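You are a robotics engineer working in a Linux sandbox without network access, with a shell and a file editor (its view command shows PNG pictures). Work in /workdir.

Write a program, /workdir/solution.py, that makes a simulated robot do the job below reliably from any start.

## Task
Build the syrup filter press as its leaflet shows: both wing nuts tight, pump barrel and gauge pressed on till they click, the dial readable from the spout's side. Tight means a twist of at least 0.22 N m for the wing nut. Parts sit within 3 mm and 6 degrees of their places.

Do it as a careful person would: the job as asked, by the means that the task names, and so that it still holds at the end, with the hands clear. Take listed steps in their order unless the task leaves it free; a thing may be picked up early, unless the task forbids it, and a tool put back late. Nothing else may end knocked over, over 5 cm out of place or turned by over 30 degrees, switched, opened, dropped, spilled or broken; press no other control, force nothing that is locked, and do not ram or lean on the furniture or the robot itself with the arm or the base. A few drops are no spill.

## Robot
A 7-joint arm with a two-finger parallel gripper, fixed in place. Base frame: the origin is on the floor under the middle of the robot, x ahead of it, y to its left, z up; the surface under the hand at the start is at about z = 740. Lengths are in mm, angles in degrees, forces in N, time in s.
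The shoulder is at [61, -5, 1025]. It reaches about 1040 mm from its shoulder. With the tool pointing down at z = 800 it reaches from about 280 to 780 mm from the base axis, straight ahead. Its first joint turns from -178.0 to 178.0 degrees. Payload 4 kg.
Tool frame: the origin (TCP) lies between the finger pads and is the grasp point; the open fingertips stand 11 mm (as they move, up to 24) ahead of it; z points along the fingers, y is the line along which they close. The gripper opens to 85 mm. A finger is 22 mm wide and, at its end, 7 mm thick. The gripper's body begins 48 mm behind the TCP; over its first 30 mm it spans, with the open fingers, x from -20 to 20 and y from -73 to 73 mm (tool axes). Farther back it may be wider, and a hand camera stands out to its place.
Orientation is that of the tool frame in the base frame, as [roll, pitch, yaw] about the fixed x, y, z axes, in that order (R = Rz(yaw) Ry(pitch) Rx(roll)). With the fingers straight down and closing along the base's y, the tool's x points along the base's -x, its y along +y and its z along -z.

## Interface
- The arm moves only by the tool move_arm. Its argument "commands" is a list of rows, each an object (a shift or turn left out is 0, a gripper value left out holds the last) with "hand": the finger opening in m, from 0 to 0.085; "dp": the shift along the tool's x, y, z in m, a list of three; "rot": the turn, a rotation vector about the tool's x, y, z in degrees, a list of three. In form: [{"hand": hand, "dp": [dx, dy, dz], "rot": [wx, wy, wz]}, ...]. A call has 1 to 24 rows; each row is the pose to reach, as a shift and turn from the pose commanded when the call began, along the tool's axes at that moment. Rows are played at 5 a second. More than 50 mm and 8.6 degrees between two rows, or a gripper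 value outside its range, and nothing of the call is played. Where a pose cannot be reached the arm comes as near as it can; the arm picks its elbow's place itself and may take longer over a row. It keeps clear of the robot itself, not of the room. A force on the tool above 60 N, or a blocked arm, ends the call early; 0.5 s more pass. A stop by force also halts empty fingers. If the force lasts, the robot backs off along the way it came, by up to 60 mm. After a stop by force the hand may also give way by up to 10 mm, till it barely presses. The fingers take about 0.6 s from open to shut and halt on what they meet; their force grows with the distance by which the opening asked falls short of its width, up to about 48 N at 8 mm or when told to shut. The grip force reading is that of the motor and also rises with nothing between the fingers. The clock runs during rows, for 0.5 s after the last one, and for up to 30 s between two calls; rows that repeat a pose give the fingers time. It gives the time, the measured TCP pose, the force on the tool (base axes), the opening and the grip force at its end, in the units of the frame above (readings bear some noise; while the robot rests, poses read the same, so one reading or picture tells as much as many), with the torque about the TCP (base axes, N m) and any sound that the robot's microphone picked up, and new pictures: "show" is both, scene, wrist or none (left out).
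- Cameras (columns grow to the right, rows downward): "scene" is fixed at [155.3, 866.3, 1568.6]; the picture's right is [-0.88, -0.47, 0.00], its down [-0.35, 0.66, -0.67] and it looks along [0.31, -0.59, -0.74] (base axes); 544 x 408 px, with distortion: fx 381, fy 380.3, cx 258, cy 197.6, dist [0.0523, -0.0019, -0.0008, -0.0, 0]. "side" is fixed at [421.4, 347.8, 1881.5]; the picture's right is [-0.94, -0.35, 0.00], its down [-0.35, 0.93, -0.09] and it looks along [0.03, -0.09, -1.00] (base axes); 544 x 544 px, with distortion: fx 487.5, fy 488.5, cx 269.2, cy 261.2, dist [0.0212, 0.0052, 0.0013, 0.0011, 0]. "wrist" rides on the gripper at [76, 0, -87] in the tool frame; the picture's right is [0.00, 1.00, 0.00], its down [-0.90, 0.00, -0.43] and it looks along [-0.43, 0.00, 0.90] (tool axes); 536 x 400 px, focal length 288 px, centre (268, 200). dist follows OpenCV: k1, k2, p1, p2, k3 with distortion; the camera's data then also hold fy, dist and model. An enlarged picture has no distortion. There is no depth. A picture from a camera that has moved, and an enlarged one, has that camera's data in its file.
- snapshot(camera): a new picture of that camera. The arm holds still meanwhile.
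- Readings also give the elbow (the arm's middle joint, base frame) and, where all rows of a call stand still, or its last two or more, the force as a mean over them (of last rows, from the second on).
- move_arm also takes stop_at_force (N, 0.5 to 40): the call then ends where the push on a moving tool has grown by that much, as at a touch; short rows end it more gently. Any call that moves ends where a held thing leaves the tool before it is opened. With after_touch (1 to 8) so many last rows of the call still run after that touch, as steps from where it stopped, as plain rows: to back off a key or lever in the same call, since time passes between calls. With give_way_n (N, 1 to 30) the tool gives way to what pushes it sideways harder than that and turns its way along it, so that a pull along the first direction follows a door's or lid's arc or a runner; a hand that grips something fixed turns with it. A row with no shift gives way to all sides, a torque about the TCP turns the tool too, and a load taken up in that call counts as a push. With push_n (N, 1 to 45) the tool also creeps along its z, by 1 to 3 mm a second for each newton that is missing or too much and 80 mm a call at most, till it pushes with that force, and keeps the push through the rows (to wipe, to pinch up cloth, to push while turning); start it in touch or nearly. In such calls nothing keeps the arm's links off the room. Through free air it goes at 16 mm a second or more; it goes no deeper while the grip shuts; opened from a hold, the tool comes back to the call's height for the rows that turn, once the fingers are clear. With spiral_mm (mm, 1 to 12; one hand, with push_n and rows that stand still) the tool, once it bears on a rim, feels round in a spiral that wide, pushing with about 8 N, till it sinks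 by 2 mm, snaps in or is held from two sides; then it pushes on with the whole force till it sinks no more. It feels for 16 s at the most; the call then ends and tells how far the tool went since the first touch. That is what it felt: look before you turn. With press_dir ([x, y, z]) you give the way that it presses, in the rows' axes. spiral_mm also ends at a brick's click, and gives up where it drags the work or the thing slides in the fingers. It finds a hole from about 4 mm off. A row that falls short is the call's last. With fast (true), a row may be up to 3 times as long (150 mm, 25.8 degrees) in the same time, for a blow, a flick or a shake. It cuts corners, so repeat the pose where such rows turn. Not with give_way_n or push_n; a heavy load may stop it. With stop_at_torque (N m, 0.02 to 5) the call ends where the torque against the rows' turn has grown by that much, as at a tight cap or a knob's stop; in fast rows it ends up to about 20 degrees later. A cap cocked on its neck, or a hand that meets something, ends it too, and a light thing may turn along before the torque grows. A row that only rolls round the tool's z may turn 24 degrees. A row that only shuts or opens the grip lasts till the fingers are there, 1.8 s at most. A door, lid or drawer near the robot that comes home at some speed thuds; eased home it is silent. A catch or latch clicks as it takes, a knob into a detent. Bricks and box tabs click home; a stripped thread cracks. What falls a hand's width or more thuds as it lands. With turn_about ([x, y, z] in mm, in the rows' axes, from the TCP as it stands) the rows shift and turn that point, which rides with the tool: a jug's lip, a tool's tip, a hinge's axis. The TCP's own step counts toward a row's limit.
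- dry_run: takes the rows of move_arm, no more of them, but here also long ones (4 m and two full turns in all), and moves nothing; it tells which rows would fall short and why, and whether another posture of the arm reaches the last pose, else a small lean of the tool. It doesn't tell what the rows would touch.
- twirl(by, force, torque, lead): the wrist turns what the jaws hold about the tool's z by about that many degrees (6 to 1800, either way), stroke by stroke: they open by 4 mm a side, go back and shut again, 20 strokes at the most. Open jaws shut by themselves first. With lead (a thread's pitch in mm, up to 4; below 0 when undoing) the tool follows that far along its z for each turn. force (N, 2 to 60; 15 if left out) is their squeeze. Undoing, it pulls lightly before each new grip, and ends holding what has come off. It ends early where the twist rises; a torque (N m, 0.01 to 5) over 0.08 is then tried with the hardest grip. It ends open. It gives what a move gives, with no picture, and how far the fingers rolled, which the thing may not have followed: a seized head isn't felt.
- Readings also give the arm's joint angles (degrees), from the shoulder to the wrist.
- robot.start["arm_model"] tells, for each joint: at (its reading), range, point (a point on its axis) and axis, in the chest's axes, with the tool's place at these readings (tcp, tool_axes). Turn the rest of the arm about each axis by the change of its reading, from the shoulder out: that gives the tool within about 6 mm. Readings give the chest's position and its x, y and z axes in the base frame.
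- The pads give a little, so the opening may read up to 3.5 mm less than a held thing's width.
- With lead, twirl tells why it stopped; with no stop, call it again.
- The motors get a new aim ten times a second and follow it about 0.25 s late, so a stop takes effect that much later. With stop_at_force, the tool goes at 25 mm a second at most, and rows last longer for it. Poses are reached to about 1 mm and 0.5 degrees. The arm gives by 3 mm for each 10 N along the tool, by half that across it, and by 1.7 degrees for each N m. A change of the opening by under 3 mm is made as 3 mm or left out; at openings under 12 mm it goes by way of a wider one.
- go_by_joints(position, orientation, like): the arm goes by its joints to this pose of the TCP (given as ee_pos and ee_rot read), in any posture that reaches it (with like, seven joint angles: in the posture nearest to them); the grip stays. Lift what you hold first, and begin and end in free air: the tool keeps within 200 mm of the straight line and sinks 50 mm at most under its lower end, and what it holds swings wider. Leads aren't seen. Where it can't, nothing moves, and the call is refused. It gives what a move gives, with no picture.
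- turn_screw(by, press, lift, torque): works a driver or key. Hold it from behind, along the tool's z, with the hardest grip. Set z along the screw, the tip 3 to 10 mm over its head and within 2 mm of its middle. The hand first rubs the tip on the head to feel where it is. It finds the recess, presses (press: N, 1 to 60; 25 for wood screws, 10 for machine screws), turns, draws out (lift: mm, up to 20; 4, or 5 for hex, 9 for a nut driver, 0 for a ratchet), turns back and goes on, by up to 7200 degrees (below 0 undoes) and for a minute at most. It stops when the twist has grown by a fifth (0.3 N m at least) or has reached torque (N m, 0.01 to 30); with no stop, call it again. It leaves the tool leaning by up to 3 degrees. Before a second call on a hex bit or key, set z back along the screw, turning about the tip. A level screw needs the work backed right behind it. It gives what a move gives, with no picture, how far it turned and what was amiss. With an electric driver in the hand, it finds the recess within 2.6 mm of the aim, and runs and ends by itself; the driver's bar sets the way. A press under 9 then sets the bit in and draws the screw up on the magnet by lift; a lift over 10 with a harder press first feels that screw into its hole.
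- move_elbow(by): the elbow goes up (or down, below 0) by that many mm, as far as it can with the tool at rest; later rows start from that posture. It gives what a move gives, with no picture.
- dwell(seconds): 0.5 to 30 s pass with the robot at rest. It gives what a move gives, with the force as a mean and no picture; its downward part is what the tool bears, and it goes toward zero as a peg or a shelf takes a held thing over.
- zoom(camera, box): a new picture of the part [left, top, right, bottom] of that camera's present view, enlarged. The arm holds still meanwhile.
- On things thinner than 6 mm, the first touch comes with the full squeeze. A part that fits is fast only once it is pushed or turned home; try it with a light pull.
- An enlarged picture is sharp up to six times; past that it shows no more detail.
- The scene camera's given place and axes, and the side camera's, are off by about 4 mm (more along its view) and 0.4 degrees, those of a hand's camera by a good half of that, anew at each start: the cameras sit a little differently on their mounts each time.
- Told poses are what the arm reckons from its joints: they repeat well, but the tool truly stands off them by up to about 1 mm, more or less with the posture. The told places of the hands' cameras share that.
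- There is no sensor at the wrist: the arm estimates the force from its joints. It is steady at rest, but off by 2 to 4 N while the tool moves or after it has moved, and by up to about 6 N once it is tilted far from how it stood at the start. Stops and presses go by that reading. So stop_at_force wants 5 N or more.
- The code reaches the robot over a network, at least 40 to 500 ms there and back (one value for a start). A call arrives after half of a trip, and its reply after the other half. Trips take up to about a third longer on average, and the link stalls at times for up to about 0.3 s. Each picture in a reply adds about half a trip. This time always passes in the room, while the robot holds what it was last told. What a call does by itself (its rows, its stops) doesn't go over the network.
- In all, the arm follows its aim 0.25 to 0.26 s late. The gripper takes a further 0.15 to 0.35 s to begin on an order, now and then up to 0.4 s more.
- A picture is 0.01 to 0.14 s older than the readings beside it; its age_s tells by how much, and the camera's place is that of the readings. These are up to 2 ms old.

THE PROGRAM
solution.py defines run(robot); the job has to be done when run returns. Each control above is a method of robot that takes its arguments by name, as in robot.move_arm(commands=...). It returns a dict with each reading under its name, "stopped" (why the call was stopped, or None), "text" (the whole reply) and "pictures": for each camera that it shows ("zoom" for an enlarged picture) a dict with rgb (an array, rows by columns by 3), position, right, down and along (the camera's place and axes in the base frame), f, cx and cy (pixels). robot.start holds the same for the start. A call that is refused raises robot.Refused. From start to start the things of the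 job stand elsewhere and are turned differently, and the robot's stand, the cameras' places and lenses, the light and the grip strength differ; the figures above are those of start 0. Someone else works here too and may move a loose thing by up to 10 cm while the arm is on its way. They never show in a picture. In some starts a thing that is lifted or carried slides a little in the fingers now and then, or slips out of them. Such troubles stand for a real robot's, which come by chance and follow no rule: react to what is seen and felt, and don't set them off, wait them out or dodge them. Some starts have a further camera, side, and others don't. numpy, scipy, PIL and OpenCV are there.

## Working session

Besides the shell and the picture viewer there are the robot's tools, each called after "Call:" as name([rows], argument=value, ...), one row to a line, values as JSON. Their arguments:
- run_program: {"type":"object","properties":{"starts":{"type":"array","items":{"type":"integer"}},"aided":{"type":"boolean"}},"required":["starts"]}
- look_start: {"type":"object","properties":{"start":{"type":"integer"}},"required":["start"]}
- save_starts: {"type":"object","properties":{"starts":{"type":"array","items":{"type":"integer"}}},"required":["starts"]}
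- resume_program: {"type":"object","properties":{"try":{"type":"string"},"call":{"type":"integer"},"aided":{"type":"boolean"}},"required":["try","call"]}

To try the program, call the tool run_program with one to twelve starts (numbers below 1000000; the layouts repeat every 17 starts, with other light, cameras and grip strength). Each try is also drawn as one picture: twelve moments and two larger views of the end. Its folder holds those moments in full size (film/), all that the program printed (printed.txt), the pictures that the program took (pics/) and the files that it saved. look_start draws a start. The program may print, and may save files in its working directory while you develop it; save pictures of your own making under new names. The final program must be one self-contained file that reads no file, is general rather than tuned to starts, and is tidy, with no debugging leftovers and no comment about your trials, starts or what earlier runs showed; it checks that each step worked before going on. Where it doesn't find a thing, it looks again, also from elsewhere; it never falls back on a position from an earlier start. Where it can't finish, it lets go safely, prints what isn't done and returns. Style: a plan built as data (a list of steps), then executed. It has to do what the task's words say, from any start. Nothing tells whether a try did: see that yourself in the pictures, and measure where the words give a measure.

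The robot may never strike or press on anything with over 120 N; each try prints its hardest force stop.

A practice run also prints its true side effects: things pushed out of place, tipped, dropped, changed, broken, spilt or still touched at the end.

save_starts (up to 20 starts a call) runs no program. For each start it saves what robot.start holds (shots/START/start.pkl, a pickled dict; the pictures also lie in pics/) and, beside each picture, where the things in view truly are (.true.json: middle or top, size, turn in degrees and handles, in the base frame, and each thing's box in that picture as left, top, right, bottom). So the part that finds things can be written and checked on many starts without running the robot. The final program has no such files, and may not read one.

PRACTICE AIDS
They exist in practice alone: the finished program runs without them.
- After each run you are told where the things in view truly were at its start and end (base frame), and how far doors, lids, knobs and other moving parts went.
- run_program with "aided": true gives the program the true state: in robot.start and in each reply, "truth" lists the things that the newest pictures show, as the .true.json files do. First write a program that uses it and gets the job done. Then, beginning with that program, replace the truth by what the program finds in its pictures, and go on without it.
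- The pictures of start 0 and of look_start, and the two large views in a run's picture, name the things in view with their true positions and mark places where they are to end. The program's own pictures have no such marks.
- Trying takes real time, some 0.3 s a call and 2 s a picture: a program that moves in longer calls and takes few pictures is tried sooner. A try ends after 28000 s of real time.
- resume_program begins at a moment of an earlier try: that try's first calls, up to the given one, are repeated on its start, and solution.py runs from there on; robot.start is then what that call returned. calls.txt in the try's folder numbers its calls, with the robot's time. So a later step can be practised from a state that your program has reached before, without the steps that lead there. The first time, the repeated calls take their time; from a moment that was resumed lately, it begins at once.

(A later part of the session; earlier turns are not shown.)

```bash
cd /workdir && cat src/g_plan.py src/h_job.py
```

```text
# ---------------------------------------------------------------- what stands on the table

PLATES = ("pad", "frame", "waffle", "head")
LIFT = 35.0


@dataclass(eq=False)
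class Thing:
    kind: str
    frame: np.ndarray
    seat: np.ndarray = None  # its pose in the stand's frame, once it is built in

    @property
    def shape(self):
        return SHAPES[self.kind]

    @property
    def middle(self):
        return carry(self.frame, self.shape.middle)

    @property
    def tilt(self):
        return angle(self.frame[:3, 2], UP)


class Relief:
    """The height of whatever stands on each square millimetre of the table."""

    def __init__(self, things, table):
        self.fine = np.full(MAP_SIZE, table, np.float32)
        for thing in things:
            for solid in thing.shape.solids:
                spots = cells(carry(thing.frame, solid.corners))
                patch = tuple(slice(low, high + 1) for low, high in zip(spots.min(0), spots.max(0)))
                places = np.dstack(np.mgrid[patch]) + MAP_CORNER
                self.fine[patch] = np.maximum(self.fine[patch], solid.tops(thing.frame, places))
        self.coarse = cv2.dilate(self.fine, np.ones((13, 13)))

    def gap(self, frames, points, coarse=False):
        """For each frame, the least height of its points above the relief."""
        frames = np.reshape(frames, (-1, 4, 4)).astype(np.float32)
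        points = points.astype(np.float32) @ frames[:, :3, :3].transpose(0, 2, 1) + frames[:, None, :3, 3]
        spots = cells(points)
        return (points[..., 2] - (self.coarse if coarse else self.fine)[spots[..., 0], spots[..., 1]]).min(1)

    def crowding(self, tools, width, stroke):
        """For each tool pose, a cost for how little room the hand has there; infinite if it has none."""
        room = self.gap(tools, hand(width + stroke).skin(12), coarse=True)
        cost = np.where(room > 4, np.maximum(0, 20 - room) / 10, np.inf)
        for margin, penalty in ((0.5, np.inf), (2.0, 3.0), (4.0, 1.0)):
            left = np.flatnonzero(np.isfinite(cost))
            if len(left):
                cost[left[self.gap(tools[left], fingers(width, stroke, margin).skin(3)) < 0.3]] += penalty
        return cost


# ---------------------------------------------------------------- choosing a grip

@dataclass
class Pinch:
    """A way to take a thing: a point between the fingers, their closing line, and how far the tips pass the point."""
    point: np.ndarray
    across: np.ndarray
    width: float
    depths: tuple
    cost: float = 0.0
    firm: bool = True  # whether it holds the thing well enough to turn it over or to build it in
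    stroke: float = 12.0


@dataclass
class Move:
    """A grip, as the tool's pose in the thing's frame, and where the thing goes with it."""
    pinch: Pinch
    hold: np.ndarray
    goal: np.ndarray


def pinches(thing):
    """The ways to take a thing as it stands or lies, in the base frame."""
    frame, lying = thing.frame, 30 < thing.tilt < 150
    x, y, axis = frame[:3, :3].T
    level = unit(np.cross(axis, UP))
    around = [unit(np.cos(turn) * x + np.sin(turn) * y) for turn in np.radians(np.arange(0, 180, 15))]

    def at(*point):
        return carry(frame, point)

    if thing.kind in PLATES:
        depths = (4.5, 3.0, 2.0, 1.0) if thing.kind == "pad" else (5.0, 2.0)
        return [Pinch(at(along, 0, THICKNESS[thing.kind] / 2), y, PLATE_WIDTH, depths, abs(along) / 12)
                for along in (0, -15, 15, -30, 30, -50, 50)]
    if thing.kind == "nut" and not lying:
        return [Pinch(at(0, 0, 17), x, 38, (7.0, 4.0), stroke=10)]
    if thing.kind == "nut":
        ways = [Pinch(at(0, 0, z), level, 38, (7.0, 5.0), abs(z - 16) / 3, stroke=8) for z in (16, 11, 21)]
        ways += [Pinch(at(0, 0, 11.5), np.cross(UP, level), 23, (6.0, 3.0), 1, False, 8)]
        ways += [Pinch(at(0, 0, 5.5) + 6 * UP, np.cross(UP, level), 11, (2.0,), 4, False, 8)]
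        ways += [Pinch(at(side * 13, 0, 24), level, 11, (5.0,), 3, False, 6) for side in (-1, 1)]
        return ways
    width, heights, depths = {"gauge": (36, (21,), (9.0, 6.0)), "barrel": (33, (60, 45), (9.0, 5.0)),
                              "plunger": (30, (90,), (9.0, 5.0))}[thing.kind]
    return [Pinch(at(0, 0, z), across, width, depths, rank) for rank, z in enumerate(heights)
            for across in ([level] if lying else around)]


def grips(pinch, leans):
    """Tool poses for a pinch, and what each costs."""
    down = -unit(UP - pinch.across * pinch.across[2])
    tools, costs = [], []
    for y in (pinch.across, -pinch.across):
        square = pose(pinch.point, np.transpose([np.cross(y, down), y, down]))
        for lean in leans:
            for rank, depth in enumerate(pinch.depths):
                tools.append(square @ spin(y=lean) @ shift(z=depth - fingertip(pinch.width)))
                costs.append(pinch.cost + rank + abs(lean) / 12)
    return np.array(tools), np.array(costs)


def strain(chain, tools):
    """Joint angles for each tool pose, and a cost for being near the arm's limits; infinite beyond them."""
    joints, margin = chain.solve(tools)
    margin = np.minimum(margin, joints[:, 3] - 10)
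    return joints, np.where(margin > 6, np.maximum(0, 25 - margin) / 8, np.inf)


def choose_move(arm, relief, thing, goals, seating):
    """The cheapest way to take the thing to one of the goals, or None. For seating, the hand ends nearly upright."""
    best, least, chain = None, np.inf, arm.chain
    goals = np.reshape(goals, (-1, 4, 4))
    firm = seating or any(abs(angle(goal[:3, 2], UP) - thing.tilt) > 30 for goal in goals)
    rise, steepest = (4.0, 32.0) if seating else (0.0, 72.0)
    for pinch in pinches(thing):
        if pinch.cost > least or firm and not pinch.firm:
            continue
        leans = (0, -10, 10, -20, 20, -30, 30, -35, 40, *(() if thing.kind in PLATES else (50, 55, 60, 65)))
        tools, costs = grips(pinch, leans)
        costs += relief.crowding(tools, pinch.width, pinch.stroke)
        tools, costs = tools[costs < least], costs[costs < least]
        if not len(tools):
            continue
        joints, extra = strain(chain, tools)
        costs += extra + strain(chain, shift(z=LIFT) @ tools)[1] + np.abs(joints - arm.joints).max(1) / 150
        holds = inverse(thing.frame) @ tools
        grip, goal = np.mgrid[:len(tools), :len(goals)].reshape(2, -1)
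        ends = goals[goal] @ holds[grip]
        slants = np.degrees(np.arccos(np.clip(-ends[:, 2, 2], -1, 1)))
        totals = np.where(slants < steepest, costs[grip] + slants / 10, np.inf)
        order = np.argsort(totals)
        for batch in np.split(order, np.arange(100, len(order), 100)):
            batch = batch[totals[batch] < least]
            if len(batch):
                totals[batch] += relief.crowding(shift(z=rise) @ ends[batch], pinch.width, pinch.stroke)
                batch = batch[totals[batch] < least]
            if len(batch):
                arrival, extra = strain(chain, ends[batch])
                totals[batch] += extra + np.abs(arrival - joints[grip[batch]]).max(1) / 200
                pick = batch[np.argmin(totals[batch])]
                if totals[pick] < least:
                    best, least = Move(pinch, holds[grip[pick]], goals[goal[pick]]), totals[pick]
    return best


# ---------------------------------------------------------------- handling parts

def above(tool, height):
    """The tool pose drawn back from a grip, upward and square to the closing line."""
    return pose(height * unit(UP - tool[:3, 1] * tool[2, 1])) @ tool


def apart(a, b):
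    """The distance and the angle between two poses."""
    return length((a - b)[:3, 3]), length(turn_of(inverse(a) @ b))


def level_axes(frame):
    """Axes with z up and x along the thing's own x, or across its axis if it lies on its side."""
    x = frame[:3, 0] if abs(frame[2, 2]) > 0.85 else np.cross(frame[:3, 2], UP)
    return spin(z=heading(x))


class Handler:
    """Looks at, takes, carries and sets down the things on the table."""

    def __init__(self, robot):
        self.arm = Arm(robot)
        self.things, self.table = [], TABLE
        self.held, self.in_hand = None, None

    def relief(self, without=None):
        return Relief([thing for thing in self.things if thing not in (without, self.held)], self.table)

    def screens(self, subject):
        """The parts that may hide some of the subject."""
        if self.held:
            self.held.frame = self.arm.tool @ self.in_hand
        return [(thing.shape, thing.frame, 0.8) for thing in self.things
                if thing is not subject and thing.kind in PARTS and length(thing.middle - subject.middle) < 220]

    def raised(self, tool, body, level):
        """The pose lifted till all of the body is above the level, and drawn in where it would be out of reach."""
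        tool = shift(z=max(0, level - carry(tool, body)[:, 2].min())) @ tool
        inward = unit((self.arm.chain.foot - tool[:3, 3]) * [1, 1, 0])
        options = np.array([pose(step * inward) @ tool for step in (0, 20, 40, 70, 110)])
        joints, cost = strain(self.arm.chain, options)
        best = np.argmin(cost + np.arange(len(options)))
        return (options[best], joints[best]) if np.isfinite(cost[best]) else (None, None)

    def travel(self, goal):
        """Takes the hand and its load to the goal, over everything in between."""
        arm, relief = self.arm, self.relief()
        width = round(arm.width)
        body = np.vstack([hand(width).skin(12), fingers(width).skin(8)])
        if self.held:
            body = np.vstack([body, carry(self.in_hand, self.held.shape.skin(8))])
        distance, turn = apart(arm.tool, goal)
        straight = [between(arm.tool, goal, share) for share in np.linspace(0, 1, 12)]
        if distance < 150 and turn < 35 and relief.gap(straight, body, coarse=True).min() > 3:
            return self.go(goal)
        for level in self.table + np.array([150, 190, 230, 280, 330]):
            (lifted, first), (arrival, last) = self.raised(arm.tool, body, level), self.raised(goal, body, level)
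            if first is None:
                lifted, first = arm.tool, arm.joints
            if last is not None and relief.gap(arm.chain.forward(np.linspace(first, last, 60))[0], body, True).min() > 10:
                self.go(lifted, rest=0)
                arm.swing(last)
                return self.go(goal)
        raise Trouble("there is no free way for the arm")

    def go(self, *poses, **options):
        stopped = self.arm.move(*poses, **options)
        if stopped:
            raise Trouble(f"the arm was stopped: {stopped}")

    def sight(self, thing):
        """Measures where the thing stands; returns whether it is about where it was."""
        picture = self.arm.snap(carry(thing.frame, thing.shape.corners), self.screens(thing))
        lying = 30 < thing.tilt < 150
        doubt = [3, 3, 1, 1, 6 if lying else 1, 4]
        frame, quality = fit(thing.shape, thing.frame, [picture], doubt, level_axes(thing.frame))
        log("sight", thing.kind, quality, frame[:3, 3] - thing.frame[:3, 3], turn_of(frame @ inverse(thing.frame)))
        keep(picture, thing.shape, frame)
        if quality > 0.4:
            thing.frame = frame
        return quality > 0.4

    def sight_held(self):
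        """Measures how the held thing sits in the fingers."""
        thing, tool = self.held, self.arm.tool
        thing.frame = tool @ self.in_hand
        picture = self.arm.snap(carry(thing.frame, thing.shape.corners))
        frame, quality = fit(thing.shape, thing.frame, [picture], [3, 2, 3, 2, 4, 2], tool)
        log("held", thing.kind, quality, (inverse(tool) @ frame - self.in_hand)[:3, 3],
            turn_of(inverse(tool) @ frame @ inverse(self.in_hand)))
        keep(picture, thing.shape, frame)
        self.in_hand = inverse(tool) @ frame

    def take(self, thing, choose):
        """Grips and lifts the thing by the move that choose gives; returns that move."""
        arm, seen = self.arm, False
        for _ in range(8):
            move = choose()
            tool = thing.frame @ move.hold
            arm.opening = move.pinch.width + move.pinch.stroke
            distance, turn = apart(arm.tool, above(tool, LIFT))
            if seen and distance < 5 and turn < 4:
                break
            self.travel(above(tool, LIFT if seen and distance < 80 and turn < 10 else 95))
            seen = self.sight(thing)
            if not seen:
                raise Trouble("not seen")
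        self.go(above(tool, 18))
        self.go(above(tool, 7), stride=6)
        stopped = arm.move(tool, stride=3, stop_at_force=8)
        log("at grip", stopped, (inverse(tool) @ arm.tool)[:3, 3], arm.force)
        arm.grip(move.pinch.width - 9)
        log("gripped", arm.width, arm.reading["finger_force"], arm.force)
        if abs(arm.width - move.pinch.width + 1) > 4:
            raise Trouble("missed")
        self.held, self.in_hand = thing, inverse(arm.tool) @ thing.frame
        self.go(above(arm.tool, LIFT), stride=15)
        return move

    def bring(self, frame, **options):
        """Moves the held thing straight to this pose."""
        return self.arm.move(frame @ inverse(self.in_hand), **options)

    def let_go(self, stroke):
        self.held.frame = self.arm.tool @ self.in_hand
        self.held = None
        self.arm.grip(self.arm.width + stroke)

    def set_down(self, move):
        thing = self.held
        self.travel(shift(z=LIFT) @ move.goal @ inverse(self.in_hand))
        self.sight_held()
        self.bring(shift(z=6) @ move.goal, stride=15)
        stopped = self.bring(shift(z=-4) @ move.goal, stride=2, stop_at_force=5)
        log("down", stopped, (self.arm.tool @ self.in_hand - move.goal)[:3, 3], self.arm.force)
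        self.let_go(move.pinch.stroke)
        self.go(above(self.arm.tool, LIFT + 15), stride=20)
        thing.frame = move.goal

    def free_spots(self, thing):
        """A few level places with room around them, between the things that are known to be on the table."""
        heights = self.relief(thing).fine
        ground = np.zeros(MAP_SIZE, np.uint8)
        corners = np.vstack([carry(other.frame, other.shape.corners) for other in self.things if other is not thing])
        cv2.fillConvexPoly(ground, cv2.convexHull(cells(corners)[:, ::-1].copy()), 1)
        uneven = cv2.dilate(heights, np.ones((3, 3))) - heights > 1
        room = cv2.distanceTransform(ground * (heights < self.table + 8) * ~uneven, cv2.DIST_L2, 5)
        places = np.dstack(np.mgrid[:MAP_SIZE[0], :MAP_SIZE[1]]) + MAP_CORNER
        merit = np.minimum(room, 90) - np.maximum(0, np.abs(length(places - self.arm.chain.foot[:2]) - 520) - 60) / 3
        merit -= length(places - thing.middle[:2]) / 20
        merit[room < thing.shape.radius + 12] = -np.inf
        spots = []
        while len(spots) < 4 and np.isfinite(merit.max()):
            spot = np.unravel_index(merit.argmax(), MAP_SIZE)
            spots.append(np.r_[places[spot], heights[spot]])
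            merit[length(places - places[spot]) < 70] = -np.inf
        return spots

    def resting(self, thing, attitude):
        """Poses at the free spots in which the thing keeps this attitude, turned every way."""
        corners = thing.shape.corners @ attitude.T
        middle = attitude @ thing.shape.middle
        centred = pose([-middle[0], -middle[1], -corners[:, 2].min()], attitude)
        return [pose(spot) @ spin(z=yaw) @ centred for spot in self.free_spots(thing) for yaw in range(0, 360, 30)]
```

```bash
cd /workdir && cat x_dev.py && cat e5.py
```

```text
import pickle as _pk
_T0=[None]
_ARM=[None]
def log(*a):
    def f(x):
        if isinstance(x,np.ndarray): return '['+' '.join('%.1f'%v for v in x.ravel())+']'
        if isinstance(x,(float,np.floating)): return '%.2f'%x
        return str(x)
    open('log.txt','a').write('%5.1f '%(_ARM[0].reading['clock'] if _ARM[0] else 0)+' '.join(map(f,a))+'\n')
_N=[0]
def keep(picture,shape,frame):
    _N[0]+=1
    name=[k for k,v in SHAPES.items() if v is shape]
    _pk.dump(dict(png=cv2.imencode('.png',picture.rgb)[1],f=picture.f,centre=picture.centre,camera=picture.camera,kind=name[0] if name else '',frame=frame,tool=_ARM[0].tool,width=_ARM[0].width,clock=_ARM[0].reading['clock'],truth=_ARM[0].reading.get('truth'),
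       screens=[([k for k,v in SHAPES.items() if v is s][0],F,m) for s,F,m in picture.screens if any(v is s for v in SHAPES.values())]),open('k%03d.pkl'%_N[0],'wb'))
    open('log.txt','a').write('      (k%03d)\n'%_N[0]) if 0 else None
_NAMES={'filter press stand':'stand','filter pad':'pad','open frame':'frame','waffle plate':'waffle','head plate':'head','wing nut':'nut','pressure gauge':'gauge','pump barrel':'barrel','pump plunger':'plunger','filter press leaflet':'leaflet','press plate tray':'plate tray','filter pad tray':'pad tray'}
def true_things(truth):
    out=[]
    for t in {(t['name'],tuple(t['centre'])):t for t in truth}.values():
        k=_NAMES[t['name']]
        out.append(Thing(k,pose(t['centre'])@spin(z=t['yaw'])@spin(x=90 if t['tilt']>60 else 0)@pose(-SHAPES[k].middle)))
        out[-1].true=t
    pads=[t for t in out if t.kind=='pad']
    if not any(t.kind=='pad tray' for t in out):
        c=np.mean([t.middle for t in pads],0); R=pads[0].frame[:3,:3]
        out.append(Thing('pad tray',pose([c[0],c[1],740],R)@spin(z=-90)@shift(y=42)))
    return out
_CALLS=[0]
_call=Arm.call
def _counted(self,control,**a):
    r=_call(self,control,**a); _CALLS[0]+=1
    if 'heard' in r.get('text',''): log('   HEARD',r.get('heard'))
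    return r
Arm.call=_counted
def checkpoint(h,name):
    st=dict(things=[(t.kind,t.frame,t.seat) for t in h.things],mount=h.arm.mount,opening=h.arm.opening,table=h.table,reading={k:v for k,v in h.arm.reading.items() if k not in('pictures','truth')},
        view=dict(rgb=np.zeros(h.arm.view.rgb.shape,'u1'),f=h.arm.view.f,cx=h.arm.view.centre[0]+.5,cy=h.arm.view.centre[1]+.5),chain=h.arm.chain.__dict__,held=h.things.index(h.held) if h.held else None,in_hand=h.in_hand,calls=_CALLS[0])
    _pk.dump(st,open('cp_%s.pkl'%name,'wb')); log('CHECKPOINT',name,_CALLS[0])
def restore(robot,blob,cls):
    import zlib,base64
    st=_pk.loads(zlib.decompress(base64.b64decode(blob)))
    h=cls.__new__(cls); a=h.arm=Arm.__new__(Arm); _ARM[0]=a
    a.robot=robot; a.reading=dict(st['reading']); a.reading.update(robot.start); a.chain=Chain.__new__(Chain); a.chain.__dict__=st['chain']; a.opening=st['opening']; a.mount=st['mount']; a.aim=a.tool; a.view=Picture(st['view'],np.eye(4))
    h.things=[Thing(*t) for t in st['things']]; h.table=st['table']; h.held=None if st['held'] is None else h.things[st['held']]; h.in_hand=st['in_hand']; _CALLS[0]=st['calls']
    return h
def why(s): return 'TOUCH' if s and 'as much as was asked' in s else s
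TABLE=740.
PARTS=("pad","frame","waffle","head","nut","gauge","barrel","plunger","stand")
def run(robot):
    h=Handler(robot); arm=h.arm; _ARM[0]=arm
    h.things=true_things(robot.start['truth'])
    arm.grip(85); log('cal',arm.calibrate(),arm.mount[:3,3],turn_of(arm.mount))
    stand=[t for t in h.things if t.kind=='stand'][0]
    for t in h.things:
        if t.kind=='frame' and t.true['tilt']>1:
            tools=np.array([downward(t.middle+[0,0,150],heading(t.frame[:3,0])+y) for y in(0,180)])
            h.travel(tools[strain(arm.chain,tools)[1].argmin()])
            p=arm.snap(carry(t.frame,t.shape.corners)*[1,1,1]); t.frame,q=fit(t.shape,t.frame,[p],[3,3,3,8,8,3],t.frame,reach=14); log('tilt',q,t.tilt,t.true['tilt'])
    z=50
    for k in ['pad','frame','pad','waffle','pad','frame','pad','head']:
        t=[t for t in h.things if t.kind==k and t.seat is None][0]
        seats=[shift(z=z)@spin(z=y) for y in ([0] if k=='head' else [0,180])]
        log('=====',k)
        move=h.take(t,lambda:choose_move(arm,h.relief(t),t,[stand.frame@s for s in seats],True))
        seat=inverse(stand.frame)@move.goal
        def at(height,y=0): return stand.frame@shift(y=y,z=height-z)@seat
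        h.travel(at(ROD_TOP+25,85)@inverse(h.in_hand)); h.sight(stand)
        h.travel(at(ROD_TOP+22)@inverse(h.in_hand)); h.sight_held()
        for hh in (12,6,3):
            h.bring(at(ROD_TOP+hh),stride=5); e=inverse(at(ROD_TOP+hh))@arm.tool@h.in_hand; log('over',e[:3,3],turn_of(e),arm.force)
        keep(arm.snap(carry(at(ROD_TOP+3),ring(12,0,(66*np.sign((inverse(at(0))@arm.tool@arm.mount)[0,3]),0)))),stand.shape,stand.frame)
        s=h.bring(at(ROD_TOP-12),stride=3,stop_at_force=8); e=inverse(at(0))@arm.tool@h.in_hand; log('enter',why(s),e[:3,3],turn_of(e),arm.force,np.array(arm.reading['wrist_torque']))
        if s: return
        s=h.bring(at(z+12),stride=5,stop_at_force=12); e=inverse(at(z))@arm.tool@h.in_hand; log('slide',why(s),e[:3,3],turn_of(e),arm.force)
        s=h.bring(at(z-3),stride=2,stop_at_force=6); e=inverse(at(z))@arm.tool@h.in_hand; log('seat',why(s),e[:3,3],turn_of(e),arm.force)
        h.let_go(12); t.seat=seat; t.frame=stand.frame@seat; z+=THICKNESS[k]
        h.go(above(arm.tool,100)); h.sight(t); h.sight(stand)
    checkpoint(h,'stack')
    for t in h.things:
        if t.kind in('nut','gauge','barrel','plunger','head','stand'):
            for y in ((0,120,240) if t.kind in('head','stand') else (0,)):
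                tools=np.array([downward(t.middle+[0,0,90],y+yy,l) for yy in ((0,30) if y or t.kind in('head','stand') else range(0,360,30)) for l in(0,20)])
                c=strain(arm.chain,tools)[1]
                if np.isfinite(c.min()): h.travel(tools[c.argmin()]); h.sight(t)
```

```bash
cd /workdir && cat e6.py && cat t_find.py && cat t_near.py && cat dev.py && cat kv.py
```

```text
TABLE=740.
PARTS=("pad","frame","waffle","head","nut","gauge","barrel","plunger","stand")
def tail(r): return r['text'].split('chest axes')[1].split('\n',1)[1:] , r['stopped']
def run(robot):
    h=restore(robot,BLOB,Handler); arm=h.arm
    stand=[t for t in h.things if t.kind=='stand'][0]; t=h.held
    h.things.append(Thing('plate tray',pose((536,193,740))@spin(z=-49)))
    def roll(by,rate=24,dz=0,**k):
        n=int(np.ceil(abs(by)/rate)); return arm.rows([shift(z=dz*(i+1)/n)@spin(z=by*(i+1)/n) for i in range(n)]+[shift(z=dz)@spin(z=by)]*2,**k)
    def see(tag):
        p=arm.snap(carry(arm.tool@h.in_hand,t.shape.corners)); F,q=fit(t.shape,t.frame,[p],[2,2,2,1,1,10],arm.tool); t.frame=F; keep(p,t.shape,F)
        log(tag,'tool %.1f nut %.1f'%(heading(arm.tool[:3,0]),heading(F[:3,0])),q,F[2,3],arm.reading['wrist_torque'][2],arm.width,arm.reading['finger_force'],arm.force)
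    t.frame=arm.tool@h.in_hand; see('open'); arm.grip(0); see('shut')
    for i in range(7): roll(5,2); see(i)
    arm.grip(50); see('open')
    h.go(shift(z=25)@arm.tool); h.go(pose(t.frame[:3,3]+[0,0,45])@spin(z=heading(t.frame[:3,0])+90)@spin(x=180)@spin(z=0) if abs(wrap(heading(t.frame[:3,0])+90-heading(arm.tool[:3,0])))<100 else pose(t.frame[:3,3]+[0,0,45])@spin(z=heading(t.frame[:3,0])-90)@spin(x=180))
    arm.grip(28); h.go(shift(z=-17)@arm.tool,stride=4); arm.grip(0); see('boss')
    for i in range(16):
        roll(8,2); see(i)
        if abs(arm.reading['wrist_torque'][2])>1.5: break
    arm.grip(30); see('open'); h.held=None; h.go(above(arm.tool,70)); h.sight(stand)
    for k,x,z in(('gauge',GAUGE_X,121),('barrel',PUMP_X,121),('plunger',PUMP_X,133)):
        t=[t for t in h.things if t.kind==k][0]; log('=====',k)
        if k=='barrel':
            def choose(): return choose_move(arm,h.relief(t),t,goals,False)
            goals=h.resting(t,np.eye(3)); move=h.take(t,choose); log('lean',angle(arm.tool[:3,2],-UP),move.goal[:3,3]); h.set_down(move)
        move=h.take(t,lambda:choose_move(arm,h.relief(t),t,[stand.frame@shift(x,0,z+(75 if k=='plunger' else 15))@spin(z=y) for y in ([0] if k=='gauge' else range(0,360,30))],True))
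        seat=inverse(stand.frame)@move.goal; seat[2,3]=z
        def at(hh): return stand.frame@shift(z=hh)@seat
        def where(): e=inverse(at(0))@arm.tool@h.in_hand; return np.r_[e[:3,3],turn_of(e)]
        e0=70 if k=='plunger' else 13
        h.travel(at(e0+25)@inverse(h.in_hand)); h.sight(stand); h.sight_held()
        head=[t for t in h.things if t.kind=='head'][0]; h.sight(head); d=inverse(stand.frame)@head.frame; log('head',d[:3,3],turn_of(d)); seat[:2,3]=carry(d,[x,0,0])[:2]
        for hh in (12,4): h.bring(at(e0+hh),stride=5); log('over',where())
        s=h.bring(at(-8),stride=2 if k!='plunger' else 4,stop_at_force=6); log('enter',why(s),where(),arm.force)
        checkpoint(h,k)
        if k=='plunger':
            for f in (10,20): r=arm.call('move_arm',commands=[dict(hand=arm.opening/1000)]*10,push_n=f); log('push',f,where(),arm.force)
        h.let_go(12); t.seat=seat; h.go(above(arm.tool,30)); h.sight(t); d=inverse(stand.frame)@t.frame; log('loose',d[:3,3],turn_of(d))
        if k=='plunger': break
        arm.grip(23); top=t.shape.corners[:,2].max(); T=downward(carry(at(0),[0,0,top+fingertip(23)]),heading(arm.tool[:3,0])); h.go(shift(z=9)@T); s=arm.move(shift(z=-3)@T,stride=2,stop_at_force=6); log(why(s),(arm.tool-T)[:3,3])
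        for f in (10,15,20,25,30,35,40,45):
            r=arm.call('move_arm',commands=[dict(hand=arm.opening/1000)]*5,push_n=f); log('push',f,(arm.tool-T)[:3,3],arm.force,arm.width)
            if r.get('heard'): break
        h.go(shift(z=50)@arm.tool); arm.grip(50); h.sight(t); d=inverse(stand.frame)@t.frame; log('end',d[:3,3],turn_of(d))
from dev import *
load('a_base','b_shapes','c_kin','d_pic','e_find','g_plan')
D=datasets(); cal=pickle.load(open('cal.pkl','rb'))
NM=dict(NAMES); NM.update({'press plate tray':'plate tray','filter pad tray':'pad tray'})
def survey(st):
    d=data(D[st]); pics=[]
    for p in d['pics']:
        if p['tag']=='survey':
            q=told(p,cal.get(st,np.eye(4))); q.own=[(fingers(85),p['tool'],1.0),(hand(85,True),p['tool'],2.0)]; pics.append(q)
    hue=table_hue(pics)
    for p in pics: p.hues-=hue
    return d,pics,hue
ORDER=['stand','pad','pad','pad','pad','leaflet','head','waffle','frame','frame','plunger','barrel','gauge','nut','nut','pad tray','plate tray']
if __name__=='__main__':
  for st in map(int,sys.argv[1:]):
    d,pics,hue=survey(st); things=[]; out='%d %s'%(st,hue); T0=time.time()
    for k in ORDER:
        t0=time.time()
        for p in pics: p.screens=p.own+[(t.shape,t.frame,.8) for t in things if 'tray' not in t.kind]
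        S=Search(k,pics,740.); R=Relief([t for t in things if t.kind=='leaflet'],740.)
        if 'tray' in k:
            G_=tray_guesses([t for t in things if t.kind in(PLATES[:1] if k=='pad tray' else PLATES[1:])],740.)
            G_=G_[np.argsort(-S.explained(G_,S.pictures))[:6]]
        else: G_=S.guesses(lambda P:200<length(P[:2]-[60,0])<1050 and (not things or length((P-things[0].middle)[:2])<750) and R.coarse[tuple(cells(P))]<760)
        m,F,info=S.best(G_)
        if F is None: out+='\n  %s NONE'%k; continue
        t=Thing(k,F); things.append(t)
        tr=[u for u in d['truth'] if NM[u['name']]==k]
        other=max([0]+[mm for mm,FF,_ in S.results if length(carry(FF,t.shape.middle)-t.middle)>t.shape.radius])
        if not tr: continue
        u=min(tr,key=lambda u:length(u['centre']-t.middle))
        e=t.middle-u['centre']; ye=wrap(heading(F[:3,0])-u['yaw']); ye=ye if k in('stand','head','pad tray','plate tray','leaflet','barrel') and u['tilt']+(k!='barrel')*90>60 else 0 if k in('gauge','plunger','barrel') else wrap(2*ye)/2
        bad=length(e[:2])>8 or abs(e[2])>16 or abs(ye)>6 or abs(t.tilt-u['tilt'])>15 or m<.15 or (other>.8*m and k not in('pad','frame','nut'))
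        if bad or len(sys.argv)==2: out+='\n  %-10s m%.2f o%.2f d%s yaw %.0f tilt %.0f/%d  %.1fs %s'%(k,m,other,(t.middle-u['centre']).round(1),wrap(heading(F[:3,0])-u['yaw']),t.tilt,u['tilt'],time.time()-t0,np.array(info))
    if len(sys.argv)==2:
        draw_all(pics[0::2]+pics[1::2],things)
        PAL={'wood':(200,150,120),'grey':(120,120,120),'black':(0,0,160),'white':(255,255,255),'green':(0,200,0),'red':(255,0,0),'brass':(255,255,0)}
        ims=[]
        for p in pics[0::2]+pics[1::2]:
            im=p.rgb*0
            for c,v in PAL.items(): im[p.coloured(c)]=v
            ims.append(im)
        sheet(ims,cols=5,size=(400,298),out='v/m2.png'); cv2.imwrite('v/m.png',np.vstack([cv2.imread('v/m.png'),cv2.imread('v/m2.png')]))
    print(out,'\n total %.0f'%(time.time()-T0))
from dev import *
exec(open('t_find.py').read().split("if __name__")[0])
for st in map(int,sys.argv[1:]):
    d,pics,hue=survey(st); out=''
    for p in d['pics']:
        if not isinstance(p['tag'],tuple): continue
        k=NM[p['tag'][0]]; u=[u for u in d['truth'] if list(u['centre'])==list(p['tag'][1])][0]
        q=told(p,cal.get(st,np.eye(4))); q.hues-=hue; q.screens=[(fingers(85),p['tool'],1.0),(hand(85,True),p['tool'],2.0)]
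        q.screens+=[(SHAPES[NM[v['name']]],truepose(v),.8) for v in d['truth'] if v is not u and 'tray' not in v['name']]
        S=Search(k,[q],740.); m,F,info=S.best(S.guesses(lambda P:length((P-u['centre'])[:2])<120))
        if F is None: print(st,k,'NONE'); continue
        if k=='gauge': F=dial_up(F,q)
        t=Thing(k,F); ye=wrap(heading(F[:3,0])-u['yaw']); ye=ye if k in('stand','head','gauge') else 0 if k=='plunger' or k=='barrel' and u['tilt']<60 else wrap(2*ye)/2
        ot=max([0]+[mm for mm,FF,_ in S.results if abs(Thing(k,FF).tilt-t.tilt)>25])
        print(st,k,'%.2f'%m,'%.2f'%ot,*(t.middle-u['centre']).round(1),'%.1f'%ye,'%.1f'%(t.tilt-u['tilt']),*np.round(info,2),u['tilt'])
import glob,pickle,sys,time
import numpy as np, cv2
np.set_printoptions(precision=2,suppress=True,linewidth=170)
def load(*names):
    g=sys.modules['__main__'].__dict__
    for n in names: exec(compile(open(f'/workdir/src/{n}.py').read(),n,'exec'),g)
def datasets():
    out={}
    for f in sorted(glob.glob('/workdir/runs/00[67]_*/data.pkl')):
        out[int(f.split('start')[1].split('/')[0])]=f
    return dict(sorted(out.items()))
def data(f):
    d=pickle.load(open(f,'rb'))
    for p in d['pics']: p['rgb']=cv2.imdecode(p['png'],1)
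    return d
def sheet(ims,out='/workdir/v/m.png',cols=4,size=None):
    if size: ims=[cv2.resize(i,size,interpolation=cv2.INTER_AREA) for i in ims]
    h=max(i.shape[0] for i in ims); w=max(i.shape[1] for i in ims)
    ims=[cv2.copyMakeBorder(i if i.ndim==3 else cv2.merge([i]*3),0,h-i.shape[0],0,w-i.shape[1],0) for i in ims]
    while len(ims)%cols: ims.append(ims[0]*0)
    cv2.imwrite(out,np.vstack([np.hstack(ims[i:i+cols]) for i in range(0,len(ims),cols)])[...,::-1])
def rect(p,O,X,Y,w,h,s):
    u,v=np.meshgrid((np.arange(int(w*s))/s-w/2),(h/2-np.arange(int(h*s))/s))
    P=np.array(O)+u[...,None]*np.array(X)+v[...,None]*np.array(Y)
    q=(P-p['position'])@np.array([p['right'],p['down'],p['along']]).T
    im=cv2.remap(p['rgb'],(p['cx']-.5+p['f']*q[...,0]/q[...,2]).astype('f4'),(p['cy']-.5+p['f']*q[...,1]/q[...,2]).astype('f4'),cv2.INTER_CUBIC)
    for x in np.arange(-(w//10)*5,w/2,5):
        for y in np.arange(-(h//10)*5,h/2,5):
            cv2.circle(im,(int((x+w/2)*s),int((h/2-y)*s)),2 if x%10==0 and y%10==0 else 1,(0,0,255) if x and y else (255,0,0),-1)
    return im
NAMES={'filter press stand':'stand','filter pad':'pad','open frame':'frame','waffle plate':'waffle','head plate':'head','wing nut':'nut','pressure gauge':'gauge','pump barrel':'barrel','pump plunger':'plunger','filter press leaflet':'leaflet','press plate tray':'tray','filter pad tray':'tray'}
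def G(): return sys.modules['__main__']
def truepose(t):
    g=G(); k=NAMES[t['name']]
    R=g.spin(z=t['yaw'])@g.spin(x=90 if t['tilt']>60 else 0)
    return g.pose(t['centre'])@R@g.pose(-g.SHAPES[k].middle)
def overlay(pic,items,crop=None,scale=1):
    g=G(); im=cv2.resize(pic.rgb,None,fx=scale,fy=scale,interpolation=cv2.INTER_CUBIC); allp=[]
    for shape,frame,col in items:
        pts,_=shape.outline(g.carry(g.inverse(frame),pic.camera[:3,3])); pts=g.carry(frame,pts); pts=pts[pic.shows(pts)]
        px=(pic.project(pts)[0]+.5)*scale-.5; allp.append(px)
        for u,v in px: cv2.circle(im,(int(round(u*8)),int(round(v*8))),5,col,-1,cv2.LINE_AA,3)
    if crop:
        px=np.vstack(allp)
        if len(px):
            a=np.maximum(px.min(0)-crop,0).astype(int); b=(px.max(0)+crop).astype(int); im=im[a[1]:b[1],a[0]:b[0]]
    return im
def kept(f):
    g=G(); d=pickle.load(open(f,'rb'))
    C=d['camera']; p=g.Picture(dict(rgb=cv2.imdecode(d['png'],1),f=d['f'],cx=d['centre'][0]+.5,cy=d['centre'][1]+.5),C)
    w=round(d['width']); p.screens=[(g.fingers(w),d['tool'],1.0),(g.hand(w,True),d['tool'],2.0),*[(g.SHAPES[k],F,m) for k,F,m in d['screens']]]
    return p,d
def show(files,cols=3,size=None,pads=False):
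    g=G(); ims=[]
    for f in files:
        p,d=kept(f); im=overlay(p,[(g.SHAPES[d['kind']],d['frame'],(255,0,0))] if d['kind'] else [])
        if pads: p.screens=[]; p.rgb=im; im=overlay(p,[(g.finger_pads(d['width']),d['tool'],(0,255,0))])
        cv2.putText(im,f[-8:-4],(4,16),0,.55,(0,0,255),2); ims.append(im)
    sheet(ims,cols=cols,size=size)
def told(p,C=np.eye(4)):
    g=G(); return g.Picture(p,g.pose(p['position'],g.Rotation.from_matrix(np.transpose([p['right'],p['down'],p['along']])).as_matrix())@C)
def draw_all(pics,things,cols=5,size=(400,298),out='/workdir/v/m.png'):
    g=G(); ims=[]
    for p in pics:
        sc=p.screens; p.screens=[]; im=overlay(p,[(t.shape,t.frame,(255,0,255) if 'tray' in t.kind else (0,0,255) if t.kind=='leaflet' else (255,0,0)) for t in things]); p.screens=sc
        for t in things:
            px,z=p.project(t.middle)
            if z>0 and np.abs(px).max()<1000: cv2.putText(im,t.kind,(int(px[0])-20,int(px[1])),0,.6,(0,255,255),2)
        ims.append(im)
    sheet(ims,cols=cols,size=size,out=out)
from dev import *
load('a_base','b_shapes','c_kin','d_pic')
# kv.py run n n n ... [p] [cN] [sN]
a=sys.argv[1:]; run=glob.glob('runs/*'+a[0])[-1] if not a[0].startswith('runs') else a[0]
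cols=[int(x[1:]) for x in a if x[0]=='c' and x[1:].isdigit()]; s=[int(x[1:]) for x in a[1:] if x[0]=='s' and x[1:].isdigit()]
show(['%s/k%03d.pkl'%(run,int(x)) for x in a[1:] if x.isdigit()],cols=cols[0] if cols else 3,size=(s[0],s[0]*400//536) if s else None,pads='p' in a)
```

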